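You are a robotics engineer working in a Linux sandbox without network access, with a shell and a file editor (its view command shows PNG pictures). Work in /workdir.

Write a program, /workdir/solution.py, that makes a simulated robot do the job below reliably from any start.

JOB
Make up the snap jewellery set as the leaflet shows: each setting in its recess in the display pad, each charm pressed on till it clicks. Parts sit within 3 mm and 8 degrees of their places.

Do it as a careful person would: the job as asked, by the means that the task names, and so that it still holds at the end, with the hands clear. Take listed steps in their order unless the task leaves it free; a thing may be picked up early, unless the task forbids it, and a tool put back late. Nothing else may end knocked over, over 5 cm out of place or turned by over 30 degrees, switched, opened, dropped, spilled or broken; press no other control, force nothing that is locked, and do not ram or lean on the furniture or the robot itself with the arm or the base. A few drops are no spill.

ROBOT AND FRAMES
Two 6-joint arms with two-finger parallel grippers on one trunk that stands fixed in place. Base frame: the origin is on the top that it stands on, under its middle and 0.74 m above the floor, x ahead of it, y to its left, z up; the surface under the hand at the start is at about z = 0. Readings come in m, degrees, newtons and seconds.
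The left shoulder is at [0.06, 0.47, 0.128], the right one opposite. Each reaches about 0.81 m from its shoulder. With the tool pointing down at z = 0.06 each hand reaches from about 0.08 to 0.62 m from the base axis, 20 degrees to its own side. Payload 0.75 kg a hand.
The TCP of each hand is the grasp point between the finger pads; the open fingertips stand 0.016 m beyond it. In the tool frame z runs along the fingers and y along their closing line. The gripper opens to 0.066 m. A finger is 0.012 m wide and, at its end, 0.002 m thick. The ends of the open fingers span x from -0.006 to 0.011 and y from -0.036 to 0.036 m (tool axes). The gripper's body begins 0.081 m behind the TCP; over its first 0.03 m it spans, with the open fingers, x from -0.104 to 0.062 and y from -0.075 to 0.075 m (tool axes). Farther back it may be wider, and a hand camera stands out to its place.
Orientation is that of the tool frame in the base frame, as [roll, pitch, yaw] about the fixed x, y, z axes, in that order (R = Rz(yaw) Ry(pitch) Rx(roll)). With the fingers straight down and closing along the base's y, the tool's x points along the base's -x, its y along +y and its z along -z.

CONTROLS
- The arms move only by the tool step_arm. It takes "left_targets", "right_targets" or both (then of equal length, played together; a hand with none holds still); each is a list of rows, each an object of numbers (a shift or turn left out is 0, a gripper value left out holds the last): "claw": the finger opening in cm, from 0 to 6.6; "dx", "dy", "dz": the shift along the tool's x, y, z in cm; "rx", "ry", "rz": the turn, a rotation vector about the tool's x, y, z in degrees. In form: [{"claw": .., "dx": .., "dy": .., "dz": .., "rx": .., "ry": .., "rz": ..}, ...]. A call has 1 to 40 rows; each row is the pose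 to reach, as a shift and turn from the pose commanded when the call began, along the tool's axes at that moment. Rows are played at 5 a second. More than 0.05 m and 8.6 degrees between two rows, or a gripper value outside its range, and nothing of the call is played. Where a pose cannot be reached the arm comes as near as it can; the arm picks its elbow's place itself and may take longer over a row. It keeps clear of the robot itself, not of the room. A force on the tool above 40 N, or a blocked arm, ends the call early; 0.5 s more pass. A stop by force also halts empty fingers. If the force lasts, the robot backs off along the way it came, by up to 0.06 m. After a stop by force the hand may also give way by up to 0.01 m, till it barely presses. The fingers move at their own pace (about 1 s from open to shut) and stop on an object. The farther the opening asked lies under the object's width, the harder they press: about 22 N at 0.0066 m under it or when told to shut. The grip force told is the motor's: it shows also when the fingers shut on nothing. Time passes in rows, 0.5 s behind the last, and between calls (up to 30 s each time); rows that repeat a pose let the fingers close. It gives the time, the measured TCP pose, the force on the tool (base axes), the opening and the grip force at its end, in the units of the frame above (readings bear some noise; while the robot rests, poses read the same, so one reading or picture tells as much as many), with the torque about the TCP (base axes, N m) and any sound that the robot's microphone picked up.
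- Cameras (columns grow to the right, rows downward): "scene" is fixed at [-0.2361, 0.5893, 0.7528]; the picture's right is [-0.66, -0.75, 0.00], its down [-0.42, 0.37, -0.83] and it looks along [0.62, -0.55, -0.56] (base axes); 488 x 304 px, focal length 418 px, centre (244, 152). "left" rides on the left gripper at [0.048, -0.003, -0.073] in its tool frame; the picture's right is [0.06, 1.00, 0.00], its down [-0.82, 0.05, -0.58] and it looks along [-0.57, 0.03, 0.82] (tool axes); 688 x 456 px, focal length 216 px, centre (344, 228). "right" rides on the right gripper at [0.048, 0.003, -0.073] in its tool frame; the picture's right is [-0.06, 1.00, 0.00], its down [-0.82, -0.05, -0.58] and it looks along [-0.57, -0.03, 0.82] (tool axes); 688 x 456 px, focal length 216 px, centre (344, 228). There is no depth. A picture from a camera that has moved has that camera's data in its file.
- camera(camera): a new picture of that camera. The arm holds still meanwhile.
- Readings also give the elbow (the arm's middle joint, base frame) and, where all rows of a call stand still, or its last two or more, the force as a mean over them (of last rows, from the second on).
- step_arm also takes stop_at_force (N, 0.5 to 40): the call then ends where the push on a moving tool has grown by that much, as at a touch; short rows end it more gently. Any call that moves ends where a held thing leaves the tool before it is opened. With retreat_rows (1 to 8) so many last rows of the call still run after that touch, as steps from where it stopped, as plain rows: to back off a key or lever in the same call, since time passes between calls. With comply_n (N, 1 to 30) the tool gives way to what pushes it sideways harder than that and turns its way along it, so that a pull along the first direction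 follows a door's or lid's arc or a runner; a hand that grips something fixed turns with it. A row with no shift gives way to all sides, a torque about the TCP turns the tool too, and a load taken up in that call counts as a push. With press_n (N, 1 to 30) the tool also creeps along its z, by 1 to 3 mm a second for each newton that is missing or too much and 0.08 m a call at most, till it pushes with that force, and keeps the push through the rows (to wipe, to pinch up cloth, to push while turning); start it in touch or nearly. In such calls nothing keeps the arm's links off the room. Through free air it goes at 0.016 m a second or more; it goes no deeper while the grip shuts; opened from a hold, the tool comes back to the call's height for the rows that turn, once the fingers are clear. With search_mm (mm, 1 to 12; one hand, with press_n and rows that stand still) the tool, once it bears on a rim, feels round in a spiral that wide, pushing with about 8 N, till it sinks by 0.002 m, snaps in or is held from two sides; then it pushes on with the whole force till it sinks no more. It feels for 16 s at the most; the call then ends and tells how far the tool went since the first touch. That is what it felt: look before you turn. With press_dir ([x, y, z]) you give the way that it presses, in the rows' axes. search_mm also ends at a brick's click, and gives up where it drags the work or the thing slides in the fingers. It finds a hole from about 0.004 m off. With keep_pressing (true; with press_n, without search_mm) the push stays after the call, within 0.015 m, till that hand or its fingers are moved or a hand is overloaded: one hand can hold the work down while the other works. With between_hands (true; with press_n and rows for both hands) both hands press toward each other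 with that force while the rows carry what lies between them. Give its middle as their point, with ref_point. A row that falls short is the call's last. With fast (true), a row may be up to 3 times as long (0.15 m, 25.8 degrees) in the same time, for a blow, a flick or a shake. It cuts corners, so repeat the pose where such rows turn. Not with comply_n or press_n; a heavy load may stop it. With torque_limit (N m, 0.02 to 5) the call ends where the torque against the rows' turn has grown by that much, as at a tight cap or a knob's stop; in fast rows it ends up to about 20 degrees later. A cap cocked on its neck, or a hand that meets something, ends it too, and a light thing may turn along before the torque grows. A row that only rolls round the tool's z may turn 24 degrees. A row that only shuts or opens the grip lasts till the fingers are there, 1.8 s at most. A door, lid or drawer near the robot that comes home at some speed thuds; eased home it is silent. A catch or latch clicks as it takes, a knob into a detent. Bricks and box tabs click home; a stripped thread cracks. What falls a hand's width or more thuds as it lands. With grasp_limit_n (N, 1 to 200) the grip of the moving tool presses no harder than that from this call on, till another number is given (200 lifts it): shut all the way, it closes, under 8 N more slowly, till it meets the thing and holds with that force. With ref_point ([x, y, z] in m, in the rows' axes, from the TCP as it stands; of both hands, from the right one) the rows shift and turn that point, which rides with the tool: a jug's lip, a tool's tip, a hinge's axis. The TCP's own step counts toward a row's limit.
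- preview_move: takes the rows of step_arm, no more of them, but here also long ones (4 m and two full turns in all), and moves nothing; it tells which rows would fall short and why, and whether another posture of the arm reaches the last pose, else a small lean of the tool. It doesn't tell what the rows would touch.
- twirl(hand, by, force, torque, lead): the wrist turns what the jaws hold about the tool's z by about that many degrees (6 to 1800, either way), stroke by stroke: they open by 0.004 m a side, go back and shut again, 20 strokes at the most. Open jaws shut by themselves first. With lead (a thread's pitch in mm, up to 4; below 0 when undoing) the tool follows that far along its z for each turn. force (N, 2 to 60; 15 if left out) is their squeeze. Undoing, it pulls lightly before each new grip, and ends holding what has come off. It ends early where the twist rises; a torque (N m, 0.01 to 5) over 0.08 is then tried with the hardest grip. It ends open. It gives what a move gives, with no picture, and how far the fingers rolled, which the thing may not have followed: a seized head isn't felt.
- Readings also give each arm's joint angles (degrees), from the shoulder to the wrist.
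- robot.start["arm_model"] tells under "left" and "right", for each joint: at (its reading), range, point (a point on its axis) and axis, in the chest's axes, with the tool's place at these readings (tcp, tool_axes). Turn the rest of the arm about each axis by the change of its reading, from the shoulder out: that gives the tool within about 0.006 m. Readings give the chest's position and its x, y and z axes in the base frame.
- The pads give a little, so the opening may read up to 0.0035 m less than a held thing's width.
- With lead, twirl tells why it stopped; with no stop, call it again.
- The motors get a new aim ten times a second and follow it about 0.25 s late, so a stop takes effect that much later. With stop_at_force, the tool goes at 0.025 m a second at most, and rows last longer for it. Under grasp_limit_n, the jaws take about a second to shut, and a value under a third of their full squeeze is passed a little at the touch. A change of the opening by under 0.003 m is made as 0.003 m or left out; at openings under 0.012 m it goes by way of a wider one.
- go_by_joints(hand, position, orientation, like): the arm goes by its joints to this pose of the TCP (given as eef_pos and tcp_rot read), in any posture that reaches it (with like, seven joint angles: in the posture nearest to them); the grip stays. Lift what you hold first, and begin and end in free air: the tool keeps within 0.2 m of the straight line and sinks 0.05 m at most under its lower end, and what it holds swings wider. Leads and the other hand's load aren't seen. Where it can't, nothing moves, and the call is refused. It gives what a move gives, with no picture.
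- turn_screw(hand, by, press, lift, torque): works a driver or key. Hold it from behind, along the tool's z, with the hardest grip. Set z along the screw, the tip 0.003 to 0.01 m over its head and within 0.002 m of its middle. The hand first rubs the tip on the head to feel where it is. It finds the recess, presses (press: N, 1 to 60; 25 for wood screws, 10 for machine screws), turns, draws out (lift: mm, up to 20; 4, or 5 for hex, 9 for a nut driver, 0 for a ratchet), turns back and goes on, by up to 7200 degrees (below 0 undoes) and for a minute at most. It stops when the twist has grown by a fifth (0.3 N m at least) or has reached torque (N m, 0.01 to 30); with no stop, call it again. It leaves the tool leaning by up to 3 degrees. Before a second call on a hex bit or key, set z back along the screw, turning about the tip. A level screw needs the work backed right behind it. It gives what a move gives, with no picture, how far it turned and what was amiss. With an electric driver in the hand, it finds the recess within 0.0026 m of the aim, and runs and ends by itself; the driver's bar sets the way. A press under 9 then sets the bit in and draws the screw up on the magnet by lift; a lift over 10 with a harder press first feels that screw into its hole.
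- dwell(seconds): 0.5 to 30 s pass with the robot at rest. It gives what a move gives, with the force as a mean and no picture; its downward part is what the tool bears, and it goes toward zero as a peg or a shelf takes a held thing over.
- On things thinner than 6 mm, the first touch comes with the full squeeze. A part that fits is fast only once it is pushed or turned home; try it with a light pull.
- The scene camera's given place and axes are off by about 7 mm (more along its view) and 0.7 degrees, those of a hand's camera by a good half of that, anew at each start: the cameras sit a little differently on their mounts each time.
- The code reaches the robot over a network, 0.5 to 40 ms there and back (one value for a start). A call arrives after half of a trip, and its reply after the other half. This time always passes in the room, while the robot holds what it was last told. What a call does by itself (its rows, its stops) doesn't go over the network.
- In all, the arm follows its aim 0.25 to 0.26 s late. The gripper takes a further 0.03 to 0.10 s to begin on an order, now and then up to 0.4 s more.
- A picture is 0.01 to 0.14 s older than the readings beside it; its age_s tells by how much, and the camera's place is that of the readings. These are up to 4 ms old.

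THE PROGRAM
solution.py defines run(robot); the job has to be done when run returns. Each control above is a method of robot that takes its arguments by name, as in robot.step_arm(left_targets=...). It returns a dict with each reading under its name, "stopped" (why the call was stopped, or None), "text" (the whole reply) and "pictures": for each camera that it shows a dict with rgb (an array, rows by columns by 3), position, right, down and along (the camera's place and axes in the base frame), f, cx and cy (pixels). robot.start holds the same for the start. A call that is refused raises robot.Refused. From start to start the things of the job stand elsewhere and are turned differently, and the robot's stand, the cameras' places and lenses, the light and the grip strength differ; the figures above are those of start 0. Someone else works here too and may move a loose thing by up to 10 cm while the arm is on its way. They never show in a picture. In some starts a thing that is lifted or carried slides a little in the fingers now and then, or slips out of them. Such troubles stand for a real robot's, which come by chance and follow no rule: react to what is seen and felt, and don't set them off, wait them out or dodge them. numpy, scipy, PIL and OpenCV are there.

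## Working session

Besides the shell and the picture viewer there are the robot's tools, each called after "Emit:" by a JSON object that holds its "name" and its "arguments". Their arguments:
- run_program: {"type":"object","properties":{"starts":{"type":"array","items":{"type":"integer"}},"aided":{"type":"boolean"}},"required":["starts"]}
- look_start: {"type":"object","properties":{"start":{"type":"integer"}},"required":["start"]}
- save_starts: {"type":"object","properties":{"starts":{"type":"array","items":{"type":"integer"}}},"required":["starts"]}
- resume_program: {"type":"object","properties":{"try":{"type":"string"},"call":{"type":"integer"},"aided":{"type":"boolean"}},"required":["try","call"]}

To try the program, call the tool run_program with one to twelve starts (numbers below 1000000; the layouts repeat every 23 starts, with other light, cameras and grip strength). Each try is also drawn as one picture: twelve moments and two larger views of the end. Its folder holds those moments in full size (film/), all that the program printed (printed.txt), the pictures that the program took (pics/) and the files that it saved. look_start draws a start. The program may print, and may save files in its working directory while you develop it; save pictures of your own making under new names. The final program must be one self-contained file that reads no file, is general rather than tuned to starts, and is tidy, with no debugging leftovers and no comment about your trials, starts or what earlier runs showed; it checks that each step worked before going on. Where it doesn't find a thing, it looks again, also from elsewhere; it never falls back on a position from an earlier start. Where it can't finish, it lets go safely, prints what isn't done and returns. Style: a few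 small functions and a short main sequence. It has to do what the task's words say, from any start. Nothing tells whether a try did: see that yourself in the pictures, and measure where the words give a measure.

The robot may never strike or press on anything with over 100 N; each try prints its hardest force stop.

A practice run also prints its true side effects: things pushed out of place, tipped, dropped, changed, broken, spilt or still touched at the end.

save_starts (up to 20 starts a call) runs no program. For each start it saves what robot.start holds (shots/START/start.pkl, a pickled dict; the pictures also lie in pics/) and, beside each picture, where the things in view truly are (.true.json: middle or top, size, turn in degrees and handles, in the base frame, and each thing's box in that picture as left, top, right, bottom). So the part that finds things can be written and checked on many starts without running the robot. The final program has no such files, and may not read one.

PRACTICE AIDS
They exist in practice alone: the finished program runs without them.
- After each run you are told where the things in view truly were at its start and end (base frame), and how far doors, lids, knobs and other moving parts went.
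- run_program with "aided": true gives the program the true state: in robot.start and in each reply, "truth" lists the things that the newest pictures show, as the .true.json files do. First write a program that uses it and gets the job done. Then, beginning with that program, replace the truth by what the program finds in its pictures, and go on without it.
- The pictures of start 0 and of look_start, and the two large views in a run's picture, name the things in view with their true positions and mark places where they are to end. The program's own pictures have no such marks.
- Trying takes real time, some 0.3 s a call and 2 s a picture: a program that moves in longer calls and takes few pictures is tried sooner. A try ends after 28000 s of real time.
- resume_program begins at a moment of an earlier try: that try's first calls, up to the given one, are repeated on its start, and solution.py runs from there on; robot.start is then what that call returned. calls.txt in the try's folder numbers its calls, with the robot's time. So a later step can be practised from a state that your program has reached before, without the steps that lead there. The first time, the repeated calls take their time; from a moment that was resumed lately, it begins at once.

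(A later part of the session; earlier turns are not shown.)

```bash
cd /workdir; cat src/c_view.py src/d_pad.py
```

```text
# ---------------------------------------------------------------- pictures

# The outline of a finger, in the tool frame, from its inner face.
FINGER = np.array([(-22, 3, -55), (-8.9, 1.9, -8), (-1.7, 0.3, 16.5), (8.7, 0.3, 16.5),
                   (13.5, 11.2, -8), (18, 30, -30), (18, 150, -30), (-22, 150, -55)]) * MM


def camera_pose(picture):
    return from_axes(picture["position"], [picture[k] for k in ("right", "down", "along")])


class View:
    """A hand camera's picture, with the arm's posture at the time."""

    def __init__(self, arm, picture):
        self.arm, self.q, self.width = arm, arm.q, arm.width
        self.rgb = np.asarray(picture["rgb"], np.float32)
        self.tone = cv2.GaussianBlur(np.log(self.rgb + 20), (0, 0), 0.6)
        self.f, self.centre = picture["f"], np.array([picture["cx"], picture["cy"]]) - 0.5
        self.place()

    def place(self):
        """Work out the camera's pose and what the fingers hide, from the arm's known errors."""
        self.tcp = self.arm.tcp(self.q)
        self.pose = self.tcp @ self.arm.eye()
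        free = np.zeros(self.rgb.shape[:2], np.uint8)
        free[1:3 * len(free) // 4, 1:-1] = 1
        for side in (-1, 1):
            finger = (FINGER + (0, self.width / 2, 0)) * (1, side, 1)
            cv2.fillPoly(free, [self.project(apply(self.tcp, finger)).round().astype(np.int32)], 0)
        self.free = cv2.erode(free, np.ones((7, 7))).astype(np.float32)

    def without(self, things):
        """This view with the places where these parts show left out."""
        view = copy.copy(self)
        view.free = self.free.copy()
        for thing in things:
            body = np.vstack([apply(thing.pose, 1.1 * thing.shape.points + (0, 0, height))
                              for height in (0, PLATE + STUD)])
            cv2.fillConvexPoly(view.free, cv2.convexHull(self.project(body).astype(np.int32)), 0)
        return view

    def project(self, points, pose=None):
        pose = self.pose if pose is None else pose
        local = (points - pose[:3, 3]) @ pose[:3, :3]
        return local[..., :2] / np.maximum(local[..., 2:], 1e-3) * self.f + self.centre

    def sees(self, points):
        return sample(self.free, self.project(points)) > 0.5

    def profiles(self, pose, points, tangents, offsets):
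        """Colour slopes across a model's edges, at pixel offsets from where they would show."""
        pixels = self.project(apply(pose, points))
        along = self.project(apply(pose, points + 1e-4 * tangents)) - pixels
        along /= norm(along)[:, None] + 1e-12
        across = along[:, ::-1] * (-1, 1)
        spots = pixels[:, None] + offsets[:, None] * across[:, None]
        slopes = sum(sample(self.tone, spots + k * along[:, None] + across[:, None] / 2)
                     - sample(self.tone, spots + k * along[:, None] - across[:, None] / 2)
                     for k in (-1, 0, 1)) / 3
        return pixels, across, slopes

    def edges(self, model, pose, reach):
        """Find a model's edges within `reach` pixels: model points, their pixels and normals."""
        points, tangents, colours = model(apply(inverse(pose), self.pose[:3, 3]))
        seen = self.sees(apply(pose, points))
        offsets = np.arange(-reach, reach + 0.1, 0.5)
        pixels, across, slopes = self.profiles(pose, points, tangents, offsets)
        strength = np.einsum("nkc,nc->nk", slopes, colours)
        best = 1 + np.argmax((strength * np.exp(-0.5 * (offsets / reach) ** 2))[:, 1:-1], 1)
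        before, peak, after = (strength[np.arange(len(best)), best + k] for k in (-1, 0, 1))
        shift = offsets[best] + 0.25 * (before - after) / np.minimum(before + after - 2 * peak, -1e-6)
        good = seen & (peak > 0.035) & (peak >= before) & (peak >= after)
        return points[good], (pixels + shift[:, None] * across)[good], across[good], seen.sum()

    def misses(self, edges, pose, camera=None):
        """How many pixels the found edges lie from those of the model at `pose`."""
        points, pixels, across, _ = edges
        return ((self.project(apply(pose, points), camera) - pixels) * across).sum(1)


def sample(image, pixels):
    """The image's values at an array of pixel positions; zero outside it."""
    grid = np.clip(pixels, -9, 9999).astype(np.float32)
    grid = grid.reshape(-1, grid.shape[-2] if grid.ndim > 1 else 1, 2)
    return cv2.remap(image, grid, None, cv2.INTER_LINEAR).reshape(pixels.shape[:-1] + image.shape[2:])


def refine(views, model, pose, spread, reaches):
    """Fit a model's pose to its edges; returns it with the count and share of edges that agree."""
    change = np.zeros(6)
    for reach in reaches:
        found = [view.edges(model, pose @ frame(change[:3], change[3:]), reach) for view in views]

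        def misses(x):
            moved = pose @ frame(x[:3], x[3:])
            return np.concatenate([view.misses(e, moved) for view, e in zip(views, found)])
        change = robust_fit(misses, change, np.asarray(spread, float), reach / 5)
    pixels_per_mm = views[0].f * MM / norm(views[0].pose[:3, 3] - pose[:3, 3])
    count = (np.abs(misses(change)) < max(0.8, 0.6 * pixels_per_mm)).sum()
    return pose @ frame(change[:3], change[3:]), count, count / max(sum(e[3] for e in found), 1)


# ---------------------------------------------------------------- shapes

def hull(*circles):
    """Points and outward normals round the hull of circles (x, y, radius in mm, anticlockwise)."""
    circles = np.array(circles, float)
    ahead = np.roll(circles, -1, 0)
    gaps = ahead - circles
    sides = np.arctan2(gaps[:, 1], gaps[:, 0]) - np.arccos(-gaps[:, 2] / norm(gaps[:, :2]))
    rim = []
    for circle, following, begin, end in zip(circles, ahead, np.roll(sides, 1), sides):
        sweep = (end - begin) % (2 * np.pi)
        rim += [(*circle, begin + t * sweep) for t in spaced(sweep * circle[2])]
        rim += [(*(circle + t * (following - circle)), end)
                for t in spaced(norm(following[:2] - circle[:2]))]
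    x, y, radius, angle = np.transpose(rim)
    normals = np.c_[np.cos(angle), np.sin(angle), 0 * x]
    return (np.c_[x, y, 0 * x] + radius[:, None] * normals) * MM, normals


def spaced(length):
    count = int(round(length / 2.5))
    return (np.arange(count) + 0.5) / max(count, 1)


def mirrored(*circles):
    """A symmetric outline, from circles whose hull gives its half with positive y."""
    points, normals = hull(*circles)
    keep = (points[:, 1] > 0) & (normals[:, 1] > -0.6)
    return tuple(np.vstack([half[keep], half[keep] * (1, -1, 1)]) for half in (points, normals))


Shape = namedtuple("Shape", "points normals studs grips")
# In mm; a setting's x runs from its round end toward its point. `studs` are in the leaflet's
# order. `grips` (x, y, turn, width) are where the fingers may take the part, the best first.
SETTINGS = {
    "slide": Shape(*mirrored((0, 0, 14), (101, 0, 3), (78, 0, 13)),
                   [(0, 0), (26, 0), (52, 0), (78, 0)],
                   [(x, 0, 0, 28 - x / 39) for x in (41, 26, 56, 12, 70, 2)]),
    "pendant": Shape(*mirrored((0, 0, 14.5), (69.7, 0, 5.1), (52, 0, 12.5)),
                     [(52, 0), (26, 0), (0, 0)], [(x, 0, 0, 29 - x / 13) for x in (27, 14, 42, 2)]),
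    "heart": Shape(*mirrored((0, 14.5, 14.4), (39, 0, 3), (25, 0, 13)),
                   [(0, -14.5), (0, 14.5), (25, 0)],
                   [(6.9, -3.9, -33, 53.3), (6.9, 3.9, 33, 53.3), (0, 0, 0, 57.8)]),
    "earring": Shape(*mirrored((0, 0, 13), (20.9, 0, 5)), [(0, 0)],
                     [(0, 0, 0, 26), (0, 0, 20, 26), (0, 0, -20, 26), (6.5, 0, 90, 39)]),
}
CHARM = Shape(*hull((0.01, 0, 9), (0, 0, 9)), [], [(0, 0, turn, 18) for turn in range(0, 180, 15)])
PLATE, STUD, CHARM_TOP = 8 * MM, 4 * MM, 11.7 * MM
FELT, RECESS_DEPTH, RECESS_PLAY = 18 * MM, 3 * MM, 0.8 * MM
FELT_EDGE = hull((79.9, 109.9, 0), (-79.9, 109.9, 0), (-79.9, -109.9, 0), (79.9, -109.9, 0))

# The leaflet, in its order: each setting, its recess on the pad, and the colours of its charms.
Recess = namedtuple("Recess", "kind place colours")
LEAFLET = [
    Recess("slide", flat(52.2 * MM, 6.85 * MM, 0, -np.pi / 2), ("pink", "white", "blue", "pink")),
    Recess("pendant", flat(-52.85 * MM, -2.15 * MM), ("pink", "white", "green")),
    Recess("heart", flat(50.2 * MM, 70 * MM, 0, np.pi), ("blue", "green", "white")),
    Recess("earring", flat(-45.85 * MM, 60 * MM), ("yellow",)),
    Recess("earring", flat(-45.8 * MM, -64.3 * MM), ("yellow",)),
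]


def contours(shape):
    """Points and tangents of the lines that show on a setting: round its top and its studs."""
    lines = [(shape.points + shape.normals * out * MM + (0, 0, z * MM), shape.normals)
             for out, z in ((-1, 9.2), (0, 8.2))]
    ring = np.array([(np.cos(a), np.sin(a), 0) for a in np.arange(12) * np.pi / 6])
    lines += [((ring * radius + (x, y, z)) * MM, ring)
              for x, y in shape.studs for radius, z in ((1.65, 13.2), (2.65, 11.5))]
    points, normals = (np.vstack(column) for column in zip(*lines))
    return points, np.cross((0, 0, 1), normals)


def pad_model(recesses):
    """The pad's edges as seen from an eye: points, tangents and the colour change across them."""
    bands = [(*FELT_EDGE, 0.43 * MM, -0.2 * MM, (0.7, 0, -0.7))]
    for kind, place, _ in recesses:
        points, normals = SETTINGS[kind][:2]
        bands.append((apply(place, points + RECESS_PLAY * normals), normals @ place[:3, :3].T,
                      -2.2 * MM, -0.37 * MM, (-0.6, -0.6, -0.6)))

    def model(eye):
        parts = []
        for points, normals, far_height, near_height, colour in bands:
            far = ((eye - points) * normals).sum(1) < 0
            lift = np.where(far, far_height, near_height)[:, None] * np.array([0, 0, 1])
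            parts.append((points + lift, np.cross((0, 0, 1), normals),
                          np.tile(colour, (len(points), 1))))
        return tuple(np.vstack(column) for column in zip(*parts))
    return model


def fingers_model(eye):
    """The edges of the open fingers' ends, which show dark against whatever is behind them."""
    points, tangents = [], []
    for side in (-1, 1):
        corners = (FINGER[1:5] + (0, OPEN / 2, 0)) * (1, side, 1)
        for begin, end in zip(corners, corners[1:]):
            points += [begin + t * (end - begin) for t in np.linspace(0.15, 0.85, 60)]
            tangents += [(begin - end) * side / norm(end - begin)] * 60
    return np.array(points), np.array(tangents), np.full((len(points), 3), 0.6)


# ---------------------------------------------------------------- calibration

def table_grid(low, high, step, height):
    x, y = np.meshgrid(np.arange(low[0], high[0], step), np.arange(low[1], high[1], step),
                       indexing="ij")
    return np.stack([x, y, np.full_like(x, height)], -1)


def find_pad(view, model, near):
    """Search the picture round `near` for the dark blue felt; returns its pose and the fit."""
    step = 3 * MM
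    grid = table_grid(near[:2, 3] - 0.3, near[:2, 3] + 0.3, step, FELT)
    tone = sample(view.tone, view.project(grid))
    blue = np.clip((tone[..., 2] - tone[..., 0]) * 8, -1, 1) * view.sees(grid)
    patch = table_grid((-0.165, -0.165), (0.166, 0.166), step, 0)
    guesses = []
    for yaw in yaw_of(near) + np.arange(-30, 31, 5) * DEG:
        beyond = (np.abs(apply(flat(0, 0, 0, -yaw), patch))[..., :2] - (0.08, 0.11)).max(-1)
        kernel = np.where(beyond < 0, 1, np.where(beyond < 0.025, -1, 0)).astype(np.float32)
        score = cv2.filter2D(blue, -1, kernel, borderType=cv2.BORDER_CONSTANT)
        guesses.append((score.max(), flat(*grid.reshape(-1, 3)[score.argmax()], yaw)))
    guesses.sort(key=lambda guess: -guess[0])
    fits = [refine([view], model, guess, [0.03] * 3 + [0.1] * 3, (14, 9, 6, 4, 2))
            for _, guess in guesses[:3]]
    return max(fits, key=lambda fit: fit[1])


def sight_fingers(views):
    """The fingers' edges, from the mean of several pictures, in which nothing else stays put."""
    view = copy.copy(views[0])
    view.tone, view.free = np.mean([v.tone for v in views], 0), np.ones_like(view.free)
    return view, view.edges(fingers_model, view.tcp, 8), None


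def fit_errors(arm, sightings):
    """Find the arm's errors from views, each with the edges found of the pad or the fingers."""
    def misses(errors):
        arm.errors = errors
        tools = [arm.tcp(view.q) for view, _, _ in sightings]
        return np.concatenate([view.misses(edges, tool if pad is None else pad, tool @ arm.eye())
                               for (view, edges, pad), tool in zip(sightings, tools)])
    errors = arm.errors
    for scale in (30, 5, 1):
        errors = robust_fit(misses, errors, ERROR_SPREAD / 4, scale)
    miss = np.median(np.abs(misses(errors)))
    for view, _, _ in sightings:
        view.place()
    return miss
```

```bash
cd /workdir; cat src/e_room.py src/f_find.py
```

```text
# ---------------------------------------------------------------- room to move

# The furniture, as boxes (pose, half sizes) measured from the pad's place on the bench.
LEAFLET_SLOPE = (0, 36 * DEG, 0)
FURNITURE = [
    (frame((0.17, 0.0, 0), LEAFLET_SLOPE) @ frame((0.05, 0, 0.165)), (0.05, 0.215, 0.165)),
    (frame((0.17, 0.562, 0), LEAFLET_SLOPE) @ frame((0.05, 0, 0.165)), (0.05, 0.215, 0.165)),
    (flat(0.87, 0), (0.5, 2, 2)),
    (flat(0, -0.957), (2, 0.5, 2)),
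    (flat(-0.04, 0.347), (0.056, 0.058, 0.045)),
    (flat(0.063, 0.372), (0.012, 0.067, 0.045)),
    (flat(0.118, 0.43), (0.012, 0.042, 0.045)),
    (flat(0, 0.62), (0.17, 0.18, 0.07)),
]


def hand_points(width):
    """Points on the outside of the fingers, the gripper's body and the camera (tool frame)."""
    sections = ((3, 16.9, -3, 9), (5.5, 8, -6, 11), (8.5, 0, -8, 12), (15, -14, -14, 15),
                (23, -30, -21, 20), (27, -50, -27, 29))
    finger = [(x, width / 2 / MM + y, z) for thickness, z, back, front in sections
              for x in (back, (back + front) / 2, front) for y in (0, thickness)]
    body = [(-104, 35, -83), (-104, 35, -128), (-22, 75, -70), (22, 75, -70), (-30, 75, -105),
            (30, 75, -105), (62, 12, -75), (48, 12, -66), (45, 45, -200), (-45, 45, -200)]
    points = np.array(finger + body) * MM
    return np.vstack([points, points * (1, -1, 1)])


def octagon(centre, apothem, height):
    return [(flat(centre[0], centre[1], 0, k * np.pi / 4), (apothem, 0.414 * apothem, height))
            for k in range(4)]


def robot_boxes(arms):
    """The robot's own stand and the feet of its arms."""
    base = arms[0].base()
    boxes = octagon(base[:, 3], 0.053, 0.04)
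    boxes += [(base, (0.04, 0.04, 0.1)), (base @ flat(-0.04, 0), (0.065, 0.025, 1))]
    for arm in arms:
        centre = apply(base, arm.pivots[1])
        boxes += octagon(centre, 0.102, 0.015) + octagon(centre, 0.072, 0.08)
        boxes += octagon(centre, 0.055, 0.17)
    return boxes


def distances(points, boxes):
    """How far each point is from the nearest of the boxes; negative inside one."""
    least = np.ones(np.shape(points)[:-1])
    for pose, half in boxes:
        beyond = np.abs((points - pose[:3, 3]) @ pose[:3, :3]) - half
        least = np.minimum(least, norm(np.maximum(beyond, 0)) + np.minimum(beyond.max(-1), 0))
    return least


def clearance(poses, points, boxes):
    """How near the tool's points come to the boxes over several poses."""
    return distances(np.vstack([apply(pose, points) for pose in poses]), boxes).min()


# ---------------------------------------------------------------- finding the parts

# Log colours become (red - green, blue - green, brightness); in these terms, how a charm's
# body differs from the flower printed on it.
TO_DYE = np.array([(1, 0, 0), (-1, -1, 0.4), (0, 1, 0)], np.float32)
DYES = {colour: np.float32(dye) / norm(np.float32(dye)) for colour, dye in {
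    "pink": (0.42, 0.17, -0.21), "white": (-0.27, -0.02, 0.18), "blue": (-0.19, 0.32, -0.22),
    "green": (-0.33, -0.27, -0.14), "yellow": (0.09, -0.5, -0.07)}.items()}
AROUND = np.c_[np.cos(np.arange(8) * np.pi / 4), np.sin(np.arange(8) * np.pi / 4)]


def fuse(views, grid, measure):
    """The mean of `measure` over top views on a grid, favouring steep and near cameras."""
    total, weights = 0, 1e-9
    for view in views:
        sight = view.pose[:3, 3] - grid
        weight = (view.sees(grid) * sight[..., 2] ** 6 / norm(sight) ** 8).astype(np.float32)
        total = total + weight[..., None] * measure(sample(view.tone, view.project(grid)))
        weights = weights + weight
    return total / weights[..., None]


def edge_directions(top):
    """Per pixel, the doubled angle of the edge there as a vector, of length 1 if it is strong."""
    along_x, along_y = (cv2.Sobel(top, -1, *order, scale=1 / 8) for order in ((0, 1), (1, 0)))
    xx, yy, xy = ((a * b).sum(-1) for a, b in ((along_x,) * 2, (along_y,) * 2, (along_x, along_y)))
    return np.stack([xx - yy, 2 * xy], -1) / (xx + yy + 0.04 ** 2)[..., None]


def match_outline(directions, shape, step):
    """For each pixel, how well the outline fits with its origin there, and at which yaw."""
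    margin = int(0.11 / step)
    padded = np.pad(directions, ((margin, margin), (margin, margin), (0, 0)))
    layers = [padded @ np.float32([np.cos(a), np.sin(a)]) for a in np.arange(12) * np.pi / 6]
    rows, columns = directions.shape[:2]
    best, best_yaw = np.zeros((2, rows, columns), np.float32)
    thin = slice(None, None, len(shape.points) // 45 + 1)
    for yaw in np.arange(0, 2 * np.pi, 2.5 * MM / norm(shape.points).max()):
        cells = np.round(apply(flat(0, 0, 0, yaw), shape.points[thin]) / step).astype(int) + margin
        angles = np.arctan2(shape.normals[thin, 1], shape.normals[thin, 0]) + yaw
        score = np.zeros_like(best)
        for (i, j, _), layer in zip(cells, np.round(angles * 12 / np.pi).astype(int) % 12):
            score += layers[layer][i:i + rows, j:j + columns]
        score /= len(cells)
        best_yaw[score > best] = yaw
        np.maximum(best, score, out=best)
    return best, best_yaw


def flower_contrast(dye, step):
    """Per pixel, the dye at eight places round it, where a charm's body would be, less its own."""
    soft = cv2.GaussianBlur(dye, (0, 0), 0.6 * MM / step)
    middle = cv2.GaussianBlur(dye, (0, 0), 1.4 * MM / step)
    return np.stack([cv2.warpAffine(soft, np.c_[np.eye(2), way * 6.2 * MM / step], dye.shape[1::-1],
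                                    borderMode=cv2.BORDER_REPLICATE) - middle for way in AROUND])


def flower_score(contrast, colour):
    """High where the contrast is that of this colour all the way round."""
    along, mean = np.sort(contrast @ DYES[colour], 0), contrast.mean(0)
    return along[:2].mean(0) - norm(mean - along.mean(0)[..., None] * DYES[colour])


def peaks(score, least, count):
    """The indices of the highest local maxima."""
    found = np.argwhere((score >= cv2.dilate(score, np.ones((9, 9)))) & (score > least))
    return sorted(map(tuple, found), key=lambda index: -score[index])[:count]


def locate_charm(view, colour, pose, reach):
    """The pose of a charm within `reach` of `pose` and at its height, from its flower; or None."""
    step, half = 0.4 * MM, np.full(2, reach + 8 * MM)
    local = table_grid(-half, half, step, 0)
    grid = apply(pose, local + (0, 0, CHARM_TOP))
    dye = sample(view.tone, view.project(grid)) @ TO_DYE
    score = flower_score(flower_contrast(dye, step), colour) * (norm(local) < reach) * view.sees(grid)
    if score.max() < 0.03:
        return None
    middle, level = local.reshape(-1, 3)[score.argmax()], dye @ DYES[colour]
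    for _ in range(6):
        radius = norm(local - middle)
        petals = np.median(level[radius < 3.2 * MM])
        body = np.median(level[(radius > 5 * MM) & (radius < 6.5 * MM)])
        weight = np.clip(2.5 * (body - level) / max(body - petals, 0.05) - 0.75, 0, 1)
        weight = np.where(radius < 2 * MM, 1, weight) * np.clip((5.6 * MM - radius) / MM, 0, 1)
        middle = np.average(local.reshape(-1, 3), 0, weight.ravel())
    return pose @ frame(middle)


def locate_setting(view, shape, pose, pivot, reaches):
    """Shift and turn a setting about `pivot` till its lines lie on ridges of contrast.

    `reaches` limit the search along x, y and the line of sight, and about x, y and z.
    Returns the pose, or None if its outline or its studs do not show.
    """
    points, tangents = contours(shape)
    sight = apply(inverse(pivot), view.pose[:3, 3])
    levers = np.abs(apply(inverse(pivot) @ pose, points)).max(0)
    units = np.diag([1, 1, 1, 2 / levers[1], 2 / levers[0], 1 / levers.max()])
    units[2, :3] = 2 * sight / sight[2]
    change, seen = np.zeros(6), view.sees(apply(pose, points))

    def moved(x):
        return pivot @ frame(x[:3], x[3:]) @ inverse(pivot) @ pose
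    if seen.mean() < 0.25:
        return None
    points, tangents = points[seen], tangents[seen]
    wide = np.ceil(np.array(reaches) / np.diag(units) / (0.7 * MM)).astype(int)
    first = wide * (1, 1, 0, 0, 0, 1) if np.prod(2 * wide + 1) > 20000 else wide
    for step, counts in [(0.7 * MM, first)] + [(s * MM, np.minimum(2 * wide, 2))
                                               for s in (0.6, 0.4, 0.25, 0.15)]:
        grid = np.array(list(itertools.product(*[range(-c, c + 1) for c in counts])))
        margin = int(3 * counts.max() * step * view.f / norm(sight)) + 6
        pixels, across, slopes = view.profiles(moved(change), points, tangents,
                                               np.arange(-margin, margin + 0.1, 0.25))
        ridges = norm(slopes) / (gaussian_filter1d(norm(slopes), 8, axis=1) + 0.03)
        shifts = [((view.project(apply(moved(change + step * unit), points)) - pixels)
                   * across).sum(1) for unit in units]
        cells = np.clip(np.round((grid @ shifts + margin) * 4), 0, 8 * margin).astype(int)
        hits = ridges[np.arange(len(points)), cells]
        scores = hits.mean(1)
        weights = np.exp((scores - scores.max()) / 0.004)
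        change += step * (weights @ grid / weights.sum()) @ units
    best, studs = hits[scores.argmax()], points[:, 2] > PLATE + STUD / 2
    there = best[~studs].mean() > 1 and (studs.sum() < 12 or best[studs].mean() > 0.7)
    print("      fit", round(best[~studs].mean(), 2), round(best[studs].sum() / max(studs.sum(), 1), 2), round(seen.mean(), 2))
    return moved(change) if there else None
```

```bash
cd /workdir; cat src/g_bench.py src/h_move.py
```

```text
# ---------------------------------------------------------------- what lies where

# How far to search for a setting: along x, y and the line of sight, and about x, y and z.
ON_BENCH = (8 * MM, 8 * MM, 0, 0, 0, 6 * DEG)
ON_PAD = (6 * MM, 6 * MM, 2 * MM, 6 * DEG, 6 * DEG, 6 * DEG)
IN_RECESS = (2 * MM, 2 * MM, 0, 0, 0, 2 * DEG)
IN_HAND = (10 * MM, 0, 4 * MM, 0, 12 * DEG, 0)


class Thing:
    """A setting or a charm (known by its colour), with the pose of its underside."""

    def __init__(self, kind, pose):
        self.kind, self.pose, self.shape = kind, pose, SETTINGS.get(kind, CHARM)
        self.held, self.width = None, None  # its pose in the tool frame and its width there

    def rim(self):
        return apply(self.pose, self.shape.points)

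    def middle(self):
        return self.rim().mean(0)

    def box(self):
        low, high = self.shape.points.min(0), self.shape.points.max(0) + (0, 0, PLATE + STUD)
        return self.pose @ frame((low + high) / 2), (high - low) / 2

    def sight(self, view, reaches=None, pivot=None):
        """Correct its pose from a picture; False if it does not show near there."""
        if self.shape is CHARM:
            pose = locate_charm(view, self.kind, self.pose, 7 * MM)
        else:
            if reaches is None:
                reaches = ON_PAD if self.middle()[2] > FELT / 3 else ON_BENCH
            if pivot is None:
                pivot = self.pose @ frame(self.shape.points.mean(0) + (0, 0, PLATE))
            pose = locate_setting(view, self.shape, self.pose, pivot, reaches)
        self.pose = self.pose if pose is None else pose
        return pose is not None


class Bench:
    """The pad, the furniture round it, and the parts that are loose or already mounted."""

    def __init__(self, pad, arms):
        self.pad, self.floor = pad, raised(pad, -FELT)
        self.furniture = [(self.floor @ pose, half) for pose, half in FURNITURE] + robot_boxes(arms)
        self.loose, self.mounted = [], []
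        self.empty, self.trouble_spot = list(LEAFLET), pad[:3, 3]
        self.wanted = Counter(kind for recess in LEAFLET for kind in (recess.kind, *recess.colours))

    def boxes(self, but=()):
        """Everything that the hand must not touch, the bench top aside."""
        return (self.furniture + [(self.pad @ frame((0, 0, -FELT / 2)), (0.0865, 0.1165, FELT / 2))]
                + [thing.box() for thing in self.loose + self.mounted if thing not in but])

    def mount(self, thing):
        self.loose.remove(thing)
        self.mounted.append(thing)
        self.wanted[thing.kind] -= 1

    def move_pad(self, pose):
        for thing in self.mounted:
            thing.pose = pose @ inverse(self.pad) @ thing.pose
        self.pad = pose

    def surface(self, points):
        """The points moved up or down onto the bench top or the pad's felt."""
        on_pad = (np.abs(apply(inverse(self.pad), points)[..., :2]) < (0.086, 0.116)).all(-1)
        return np.concatenate([points[..., :2], FELT * on_pad[..., None]], -1)

    def scan(self, views, low, high):
        """Find anew the loose parts that lie between two corners."""
        step = 1.4 * MM
        grid = self.surface(table_grid(low - 0.05, high + 0.05, step, 0))
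        self.loose = [thing for thing in self.loose if (thing.middle()[:2] < low).any()
                      or (thing.middle()[:2] > high).any()]
        known = self.furniture + [thing.box() for thing in self.loose + self.mounted]
        free = distances(grid + (0, 0, 5 * MM), known) > 2 * MM

        def missing(kind):
            return self.wanted[kind] - sum(thing.kind == kind for thing in self.loose)

        def add(thing):
            cells = ((thing.rim() - grid[0, 0])[:, 1::-1] / step).round().astype(np.int32)
            inside = cv2.fillConvexPoly(np.zeros(free.shape, np.uint8), cv2.convexHull(cells), 1)
            free[cv2.dilate(inside, np.ones((5, 5))) > 0] = False
            self.loose.append(thing)
            print("   found", thing.kind, thing.pose[:3, 3].round(3), round(float(score[index]), 2))

        directions = fuse(views, grid + (0, 0, PLATE), edge_directions).astype(np.float32)
        for kind in filter(missing, SETTINGS):
            score, yaw = match_outline(directions * free[..., None], SETTINGS[kind], step)
            for index in peaks(score * free, 0.6, 12):
                thing = Thing(kind, flat(*grid[index], yaw[index]))
                near = sorted(views, key=lambda view: norm(view.pose[:3, 3] - thing.middle()))[:3]
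                if missing(kind) and free[index] and any(thing.sight(v, ON_BENCH) for v in near):
                    add(thing)
        contrast = flower_contrast(fuse(views, grid + (0, 0, CHARM_TOP), lambda t: t @ TO_DYE), step)
        for colour in DYES:
            score = flower_score(contrast, colour) * free
            for index in peaks(score, 0.1, missing(colour)):
                add(Thing(colour, flat(*grid[index])))


# ---------------------------------------------------------------- moving about

TUCKED = np.array([0, -5, 100, 0, 85, 0]) * DEG
HOVER = 0.06
STRETCH = 0.58  # plans keep the wrist this near the shoulder, to leave room for corrections
BENCH_TOP = (frame((0, 0, -1)), (2, 2, 1))
# Where to look for the parts, measured from the pad.
SURVEY = [(-0.13, -0.27), (0.03, -0.27), (0.17, -0.27), (0.12, -0.04), (0.17, 0.22), (0.03, 0.26),
          (-0.02, 0.14), (-0.18, 0.22), (-0.27, 0.1), (-0.13, -0.03), (-0.28, -0.1)]
# Looks at the pad that bring out an arm's errors: distance, roll, sideways lean, forward lean.
CALIBRATION = [(0.16, 35, 0, 0), (0.12, 95, 0, 0), (0.12, 0, 0, 22), (0.12, 0, 22, 0),
               (0.1, 0, 0, -13), (0.12, 0, -22, 0), (0.12, -85, 0, 0), (0.07, -25, 0, 0)]


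def travel(arm, bench, goal, claw=None):
    """Go to a posture, rising and drawing in on the way as far as it takes to stay clear."""
    if goal is None:
        raise Mishap("the place is out of reach")
    if not arm.anchored:
        arm.anchor()
    points, boxes = hand_points(max(arm.width, claw or 0)), bench.boxes() + [BENCH_TOP]
    if arm.load:
        points = np.vstack([points, apply(arm.load.held, arm.load.shape.points[::4])])
    ends = clearance([arm.tcp(), arm.tcp(goal)], points, boxes)
    t = np.linspace(0, 1, 21)[1:, None]
    line = arm.q + (3 * t ** 2 - 2 * t ** 3) * (goal - arm.q)
    bow = np.sqrt(4 * t * (1 - t)) * (TUCKED - line) * (0, 1, 1, 1, 1, 0)
    routes = []
    for share in (0, 0.1, 0.2, 0.35, 0.5, 0.75, 1):
        path = line + share * bow
        routes.append((clearance([arm.tcp(q) for q in path], points, boxes), path))
        if routes[-1][0] > min(0.025, ends - 3 * MM):
            break
    path = max(routes, key=lambda route: route[0])[1]
    arm.move(*path, claw=claw, pace=0.025 if arm.load else 0.04)
    if np.abs(arm.q - goal).max() > 3 * DEG:
        arm.aim, arm.anchored = arm.q - arm.softness(arm.q)[0], False
        raise Mishap("the arm fell short")


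def back_off(arm, distance=HOVER):
    """Draw the hand back along its fingers, as far as the arm can."""
    for share in (1, 0.6, 0.3):
        goal = arm.solve(arm.tcp() @ frame((0, 0, -distance * share)))
        if goal is not None:
            return arm.move(goal, pace=0.015)


def park(arm, bench):
    """Draw the arm back to its own side, if it is not there."""
    if abs(arm.q[0]) > 15 * DEG or arm.tcp()[2, 3] < 0.12:
        travel(arm, bench, TUCKED, claw=OPEN)


def viewpoint(arm, bench, point, distance, roll=0, side=0, lean=0):
    """A posture that shows `point` ahead of the fingers, leant as little as will do; or None."""
    x, y, _ = point - apply(arm.base(), arm.pivots[1])
    for extra in (0, 8, -8, 16, -16, 24, -24, 32, 40, 48):
        pose = (tool_pose(point, np.arctan2(y, x), (lean + extra) * DEG, side * DEG)
                @ flat(0, 0, 0, roll * DEG) @ frame((-0.03, 0, -distance)))
        if clearance([pose], hand_points(OPEN), bench.boxes() + [BENCH_TOP]) > 0.03:
            q = arm.solve(pose, STRETCH + 0.01)
            if q is not None:
                return q
    return None


def look_from(arm, bench, postures):
    """Pictures from those of the postures that the arm can take."""
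    views = []
    for q in postures:
        if q is not None:
            try:
                travel(arm, bench, q, claw=OPEN)
                views.append(arm.look())
            except Mishap:
                continue
    return views


def sight_pad(view, bench):
    """The pad's pose in this picture, tracked from where it was or searched for; or None."""
    model = pad_model(bench.empty)
    pose, count, share = refine([view], model, bench.pad, [0.03] * 3 + [0.1] * 3, (14, 9, 6, 4, 2))
    if share < 0.6:
        pose, count, share = find_pad(view, model, bench.pad)
    return pose if share > 0.6 and count > 120 else None


def calibrate(arm, bench, distance_added=0.0):
    """Measure the arm's errors from looks at the pad."""
    sightings = []
    for distance, roll, side, lean in [(0.24, 0, 0, 0)] + CALIBRATION:
        q = viewpoint(arm, bench, bench.pad[:3, 3], distance + distance_added, roll, side, lean)
        for view in look_from(arm, bench, [q]):
            pose = sight_pad(view, bench)
            if pose is not None:
                sightings.append((view, view.edges(pad_model(bench.empty), pose, 2), bench.pad))
                fit_errors(arm, sightings)
    if len(sightings) >= 4:
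        fingers = sight_fingers([view for view, _, _ in sightings])
        miss = fit_errors(arm, sightings + [fingers])
        arm.calibrated = miss < 0.6
        print("calib", arm.side, len(sightings), round(miss, 2))
    return arm.calibrated


def survey(arm, bench, roll=0):
    """Look over the whole bench for the loose parts."""
    points = apply(bench.floor, [(x, y, 0) for x, y in SURVEY])
    views = look_from(arm, bench, [viewpoint(arm, bench, p, 0.22, roll, lean=-8) for p in points])
    if views:
        bench.scan(views, bench.floor[:2, 3] - 0.4, bench.floor[:2, 3] + (0.23, 0.36))


def look_round(arm, bench, point):
    """Look for the loose parts near one point, from several sides."""
    points = bench.surface(point + np.array([(-0.05, 0, 0), (0.03, 0.05, 0), (0.03, -0.05, 0)]))
    views = look_from(arm, bench, [viewpoint(arm, bench, p, 0.17, roll)
                                   for p, roll in zip(points, (0, 40, -40))])
    if views:
        bench.scan(views, point[:2] - 0.13, point[:2] + 0.13)
```

```bash
cd /workdir; cat src/i_pick.py src/j_job.py src/dev.py
```

```text
# ---------------------------------------------------------------- picking up and putting down

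Plan = namedtuple("Plan", "arm hold width direct")  # `direct`: fit for assembly, not just to move it
SPARE = 12 * MM  # how much wider than a part the fingers open for it


def hold_for(grip, flip, lean=0.0, height=3.5 * MM):
    """The tool's pose in a part's frame, the fingertips `height` above what the part lies on."""
    x, y, turn, _ = grip
    point = (x * MM, y * MM, height + 5 * MM * abs(np.sin(lean)))
    return tool_pose(point, turn * DEG + flip, lean) @ frame(-PADS)


def room_at(arm, pose, width, boxes):
    """The clearance for coming down to a tool pose, up to 12 mm; -1 if it is out of reach."""
    hover, points = pose @ frame((0, 0, -HOVER)), hand_points(min(width, OPEN))
    room = min(clearance([pose, raised(pose, 0.015)], points, boxes),
               clearance([hover], hand_points(OPEN), boxes), 12 * MM)
    if room < 0 or clearance([pose], points[points[:, 2] < -0.02], [BENCH_TOP]) < 8 * MM:
        return -1
    return -1 if any(arm.solve(p, STRETCH) is None for p in (pose, hover)) else room


def plan_grip(arms, bench, thing, target):
    """The best arm and grip for a part: upright, roomy, and by the right arm where possible."""
    options = [(abs(lean) + 2 * rank * (thing.shape is not CHARM) + 25 * (arm is not arms[0]),
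                arm, grip, flip, lean * DEG)
               for arm in arms for rank, grip in enumerate(thing.shape.grips) for flip in (0, np.pi)
               for lean in (0, 7, -7, 14, -14, 22, -22, 30, -30, 38, -38)]
    boxes, least, best = bench.boxes(but=[thing]), np.inf, None
    for cost, arm, grip, flip, lean in sorted(options, key=lambda option: option[0]):
        if cost > least:
            break
        hold, width = hold_for(grip, flip, lean), grip[3] * MM
        room = room_at(arm, thing.pose @ hold, width + SPARE, boxes)
        if room < 0:
            continue
        direct = arm is arms[0] and abs(lean) < 15 * DEG and (
            target is None or room_at(arm, target @ hold, width + SPARE, boxes) > 2 * MM)
        cost += 3 * (12 - room / MM) + 0.5 * abs(arm.solve(thing.pose @ hold)[5]) + 10 * (not direct)
        if cost < least:
            least, best = cost, Plan(arm, hold if direct else raised(hold, -1.5 * MM), width, direct)
    if best is None:
        raise Mishap("there is no way to grip it")
    return best


def pick_up(bench, thing, plan):
    """Take a loose part off the bench and note how it sits in the hand."""
    arm, bench.trouble_spot = plan.arm, thing.middle()
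    travel(arm, bench, arm.solve(thing.pose @ plan.hold @ frame((0, 0, -HOVER))), claw=OPEN)
    if not thing.sight(arm.look()):
        raise Mishap("it is no longer there")
    goal = thing.pose @ plan.hold
    arm.line_up(goal, 0.016, 1.2 * MM, claw=plan.width + SPARE)
    for _ in range(3):
        arm.lower(goal[:3, 3])
        print("   at", (apply(inverse(goal), arm.tcp()[:3, 3]) / MM).round(1), arm.push)
        if abs(arm.tcp()[2, 3] - goal[2, 3]) < 0.9 * MM:
            break
    arm.grip(0)
    if not -4 * MM < arm.width - plan.width < 2 * MM:
        raise Mishap("the fingers did not close on it")
    view = arm.look()
    centring = frame((0, -apply(inverse(view.tcp), goal[:3, 3])[1], 0))
    thing.pose = level(view.tcp @ centring @ inverse(view.tcp) @ thing.pose, thing.pose[2, 3])
    if not thing.sight(view):
        raise Mishap("it does not show between the fingers")
    thing.held, thing.width = inverse(view.tcp) @ thing.pose, plan.width
    print("   grip", round((arm.width - plan.width) / MM, 1), (apply(thing.held @ plan.hold, (0, 0, 0)) / MM).round(1))
    bench.loose.remove(thing)
    arm.load = thing
    back_off(arm)


def check_hold(view, thing):
    """See how the part sits in the fingers now; False if it does not show there."""
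    before = thing.held
    thing.pose = view.tcp @ thing.held
    there = thing.sight(view, IN_HAND, view.tcp @ frame(PADS))
    thing.held = inverse(view.tcp) @ thing.pose
    change = frame(-PADS) @ thing.held @ inverse(before) @ frame(PADS)
    print("   held", (change[:3, 3] / MM).round(1), (turn_of(change) / DEG).round(1))
    return there and view.width > thing.width - 4 * MM


def let_go(arm, rise=HOVER):
    width, arm.load = arm.load.width, None
    arm.grip(width + 8 * MM)
    back_off(arm, rise)


def staging_place(arm, right, bench, thing):
    """A free place near by where this arm can leave the part for an upright grip of the right."""
    spots = apply(bench.floor, table_grid((-0.22, -0.32), (0.14, 0.27), 0.02, 0).reshape(-1, 3))
    boxes, grip = bench.boxes(), thing.shape.grips[0]
    reach = norm((spots - apply(right.base(), right.pivots[1]))[:, :2])
    spots = spots[(reach > 0.25) & (reach < 0.54) & (distances(spots, boxes) > 0.025)]
    spots = spots[np.argsort(norm(spots - thing.pose[:3, 3]))]
    for gap, spot, turn in itertools.product((0.02, 0.008), spots, (0, 30, -30, 60, -60, 90, -90)):
        pose = flat(*spot, yaw_of(thing.pose) + turn * DEG) @ flat(-grip[0] * MM, 0)
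        if (distances(apply(pose, thing.shape.points), boxes).min() > gap
                and room_at(arm, pose @ inverse(thing.held), thing.width + SPARE, boxes) > gap / 2
                and any(room_at(right, pose @ hold_for(grip, flip), grip[3] * MM + SPARE, boxes)
                        > gap / 2 for flip in (0, np.pi))):
            return pose
    raise Mishap("there is no free place to put it down")


def put_down(arm, right, bench):
    """Leave the held part on the bench, handy for the right arm."""
    thing = arm.load
    pose = staging_place(arm, right, bench, thing)
    travel(arm, bench, arm.solve(pose @ inverse(thing.held) @ frame((0, 0, -HOVER))))
    check_hold(arm.look(), thing)
    goal = pose @ inverse(thing.held)
    arm.line_up(goal, 0.016, 2 * MM)
    arm.lower(goal[:3, 3], push=2 * MM)
    thing.pose = level(arm.tcp() @ thing.held, 0)
    bench.loose.append(thing)
    let_go(arm)


def fetch(arms, bench, kind, target=None):
    """Get a part of this kind into the right hand, by way of a better place if it lies badly."""
    right, left = arms
    for _ in range(4):
        things = [thing for thing in bench.loose if thing.kind == kind]
        if not things:
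            raise Mishap("it was not found")
        thing = min(things, key=lambda t: norm((t.pose - bench.pad)[:2, 3]))
        plan = plan_grip(arms, bench, thing, target)
        print(kind, plan.arm.side, plan.direct, round(np.arccos(-plan.hold[2, 2]) / DEG), thing.pose[:3, 3].round(3))
        if plan.arm is left:
            park(right, bench)
            if not left.calibrated:
                if not calibrate(left, bench, 0.05):
                    raise Mishap("the left camera did not find the pad")
                plan = plan_grip(arms, bench, thing, target)
        if plan.arm is right:
            park(left, bench)
        pick_up(bench, thing, plan)
        if plan.direct:
            return thing
        put_down(plan.arm, right, bench)
    raise Mishap("it could not be brought within reach")


# ---------------------------------------------------------------- the assembly

ATTEMPTS = 6


def track_pad(view, bench):
    """Bring the pad's place, and that of what is mounted on it, up to date."""
    pose, count, share = refine([view.without(bench.mounted)], pad_model(bench.empty), bench.pad,
                                (3 * MM, 3 * MM, 1e-5, 1e-5, 1e-5, 0.02), (6, 3, 2))
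    print("   pad", count, round(share, 2), ((pose - bench.pad)[:2, 3] / MM).round(1))
    if share < 0.4 or count < 30:
        raise Mishap("the pad is not where it was")
    bench.move_pad(pose)


def check_load(arm, bench):
    """Over the pad, see exactly where the held part and the pad are; returns the view."""
    view = arm.look()
    if not check_hold(view, arm.load):
        raise Mishap("it slipped in the fingers")
    view = view.without([arm.load])
    track_pad(view, bench)
    return view


def seat_setting(arm, bench, recess):
    """Lay the held setting into its recess and see that it lies there."""
    setting, place = arm.load, raised(recess.place, -RECESS_DEPTH)
    travel(arm, bench, arm.solve(raised(bench.pad @ place @ inverse(setting.held), 0.04)))
    check_load(arm, bench)
    goal = bench.pad @ place @ inverse(setting.held)
    span = norm(apply(setting.held, setting.shape.points)[:, :2]).max()
    arm.line_up(raised(goal, RECESS_DEPTH), 6 * MM, 0.4 * MM, span)
    print("   above", ((arm.landing_miss(raised(goal, RECESS_DEPTH))) / MM).round(1), "roll", round(arm.q[5] / DEG))
    arm.lower(goal[:3, 3], push=2 * MM)
    print("   down", ((arm.tcp() - goal)[:3, 3] / MM).round(1), arm.push)
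    for radius in (2.5, 3.5, 4.5):
        arm.wiggle(radius * MM)
        print("   wiggled", ((arm.tcp() - goal)[:3, 3] / MM).round(1), arm.push)
        if arm.tcp()[2, 3] < goal[2, 3] + 0.8 * MM:
            break
    setting.pose, bench.trouble_spot = bench.pad @ place, goal[:3, 3]
    bench.loose.append(setting)
    let_go(arm)
    travel(arm, bench, viewpoint(arm, bench, setting.middle(), 0.08), claw=OPEN)
    view = arm.look()
    track_pad(view.without([setting]), bench)
    if not setting.sight(view):
        raise Mishap("it does not show in its recess")
    off = setting.rim() - apply(bench.pad @ place, setting.shape.points)
    print("   seated", round(norm(off[:, :2]).max() / MM, 1), (off.mean(0) / MM).round(1), round(off[:, 2].max() / MM, 1), (turn_of(inverse(place) @ setting.pose) / DEG).round(1))
    if off[:, 2].mean() > 2 * MM or off[:, 2].max() > 3.5 * MM or norm(off[:, :2]).max() > 2.5 * MM:
        raise Mishap("it rests on the rim of its recess")
    setting.pose = bench.pad @ place
    bench.empty = [other for other in bench.empty if other is not recess]
    bench.mount(setting)
    return setting


def roomiest(arm, bench, setting, seat, held, width):
    """The turn about a stud that leaves the fingers the most room, with the least wrist roll."""
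    boxes, options = bench.boxes(but=[setting]), []
    for turn in np.arange(0, 2 * np.pi, 15 * DEG):
        pose = seat @ flat(0, 0, 0, turn) @ inverse(held)
        room = min(room_at(arm, pose, width, boxes), 7 * MM)
        if room > 0:
            options.append((0.7 * abs(arm.solve(pose)[5]) - room / MM, turn))
    if not options:
        raise Mishap("the stud is out of reach")
    return flat(0, 0, 0, min(options)[1])


def press_home(arm, most, goal):
    """Push down in steps till the charm snaps or the push has reached `most` newtons."""
    for _ in range(most // 4):
        print("      ", ((arm.tcp() - goal)[:3, 3] / MM).round(1), arm.push, arm.snapped)
        if arm.snapped or arm.push > most - 2:
            break
        arm.press(4 * MM)
    print("     =", ((arm.tcp() - goal)[:3, 3] / MM).round(1), arm.push, arm.snapped)


def press_with_tips(arm, charm):
    """Press on the charm's top with the shut fingers."""
    arm.grip(0)
    goal = tool_pose(apply(charm.pose, (0, 0, CHARM_TOP)), yaw_of(arm.tcp()) + np.pi) @ frame(-PADS)
    arm.line_up(goal, 10 * MM, 0.7 * MM)
    arm.lower(goal[:3, 3], push=2 * MM)
    press_home(arm, 32, goal)
    back_off(arm, 0.03)


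def mount_charm(arm, bench, setting, x, y):
    """Set the held charm on a stud and press it on till it snaps."""
    charm, stud = arm.load, flat(x * MM, y * MM, PLATE)
    stud = stud @ roomiest(arm, bench, setting, setting.pose @ stud, charm.held, charm.width + 8 * MM)
    travel(arm, bench, arm.solve(raised(setting.pose @ stud @ inverse(charm.held), 0.04)
                                 @ frame((-0.025, 0, 0))))
    view = check_load(arm, bench)
    before = setting.pose
    setting.sight(view.without(t for t in bench.mounted if t.shape is CHARM), IN_RECESS)
    print("   set", ((before - setting.pose)[:2, 3] / MM).round(1))
    goal = setting.pose @ stud @ inverse(charm.held)
    arm.snapped = False
    arm.line_up(raised(goal, STUD), 6 * MM, 0.45 * MM)
    print("   above", ((arm.landing_miss(raised(goal, STUD))) / MM).round(1), "roll", round(arm.q[5] / DEG))
    arm.lower(goal[:3, 3], push=2 * MM)
    if arm.tcp()[2, 3] > goal[2, 3] + 2.5 * MM:
        print("   down", ((arm.tcp() - goal)[:3, 3] / MM).round(1), arm.push)
        arm.wiggle(2.5 * MM)
    press_home(arm, 20, goal)
    charm.pose, bench.trouble_spot = setting.pose @ stud, goal[:3, 3]
    bench.loose.append(charm)
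    let_go(arm, 0.03)
    if not arm.snapped:
        press_with_tips(arm, charm)
    if not arm.snapped:
        raise Mishap("it did not snap on")
    bench.mount(charm)


def recover(arms, bench):
    """After a mishap: put down what is still held, draw back and see where things lie."""
    right, left = arms
    for arm in arms:
        if arm.load:
            bench.trouble_spot = arm.tcp()[:3, 3]
            if arm.width > arm.load.width - 4 * MM:
                back_off(arm, 0.03)
                put_down(arm, right, bench)
            arm.load = None
        if arm.tcp()[2, 3] < 0.06:
            arm.grip(arm.width + 8 * MM)
            back_off(arm)
    park(left, bench)
    look_round(right, bench, bench.trouble_spot)


def fit_part(arms, bench, kind, target, fit, *where):
    """Fetch a part and fit it, looking for it again and starting over when that goes wrong."""
    for attempt in range(ATTEMPTS):
        try:
            if attempt:
                recover(arms, bench)
            if not any(thing.kind == kind for thing in bench.loose):
                survey(arms[0], bench, (0, 45, -45)[attempt % 3])
            fetch(arms, bench, kind, None if target is None else bench.pad @ target)
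            return fit(arms[0], bench, *where)
        except (Mishap, arms[0].robot.Refused) as trouble:
            print(f"!!! {kind}: {trouble}")
    raise Mishap(f"the {kind} part could not be fitted")


def set_up(robot):
    """Clear the left arm away, find the pad, measure the right arm against it, find the parts."""
    arms = right, left = Arm(robot, "right"), Arm(robot, "left")
    bench = Bench(flat(0.33, -0.2, FELT), arms)
    park(left, bench)
    view, = look_from(right, bench, [viewpoint(right, bench, bench.pad[:3, 3], 0.26, 45)])
    pose = sight_pad(view, bench)
    pad = flat(pose[0, 3], pose[1, 3], FELT, 0 if abs(yaw_of(pose)) < 7 * DEG else yaw_of(pose))
    fit_errors(right, [(view, view.edges(pad_model(LEAFLET), pose, 2), pad)])
    calibrate(right, Bench(pad, arms))
    bench = Bench(pad, arms)
    robot.note('calib', (right.errors, bench.pad))
    survey(right, bench)
    return arms, bench


def run(robot):
    arms, bench = set_up(robot)
    settings = [fit_part(arms, bench, recess.kind, recess.place, seat_setting, recess)
                for recess in LEAFLET]
    for setting, recess in zip(settings, LEAFLET):
        for colour, stud in zip(recess.colours, setting.shape.studs):
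            fit_part(arms, bench, colour, None, mount_charm, setting, *stud)
    look_from(arms[0], bench, [viewpoint(arms[0], bench, bench.pad[:3, 3], 0.12)])
    park(arms[0], bench)
    print("ALL DONE")




# ---- dev wrapper
import pickle, traceback, time
class Logged:
    def __init__(s, robot):
        s.r=robot; s.start=robot.start; s.Refused=robot.Refused; s.log=[('start',None,robot.start)]
    def __getattr__(s,name):
        f=getattr(s.r,name)
        def g(**k):
            r=f(**k); s.log.append((name,k,r)); return r
        return g
    def note(s,tag,data): s.log.append(('note',tag,data))
_look=Arm.look
def _logged_look(self):
    import sys
    v=_look(self); f=sys._getframe(1); tag=f.f_code.co_name
    if tag=='look_from': tag=f.f_back.f_code.co_name
    self.robot.note(tag,(v.q,v.width,self.errors.copy())); return v
Arm.look=_logged_look
_run=run
_print=print; printed=[]; CUR=[]
def print(*a):
    l=' '.join(map(str,a)); printed.append((sum(x[0]!="note" for x in CUR[0].log)-1 if CUR else 0,l))
    if not CUR: _print(l)
def run(robot):
    R=Logged(robot); t=time.time(); CUR.append(R)
    try: _run(R)
    except Mishap as e: print('!!! END',e)
    except Exception: print('!!!',traceback.format_exc()[-600:])
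    open('detail.txt','w').write(''.join(f'[{n}] {l}\n' for n,l in printed))
    for n,l in printed:
        if l.startswith('!!!') or l.startswith('ALL'): _print(n,l)
    _print('real',round(time.time()-t),'cpu',round(time.process_time()),'calls',len(R.log))
    pickle.dump(R.log,open('log.pkl','wb'))
Arm.landing_miss=lambda s,p:(s.tcp(s.landing(p[:3,3])*(0,1,0,0,0,0)+s.q*(1,0,1,1,1,1))-p)[:3,3]
```

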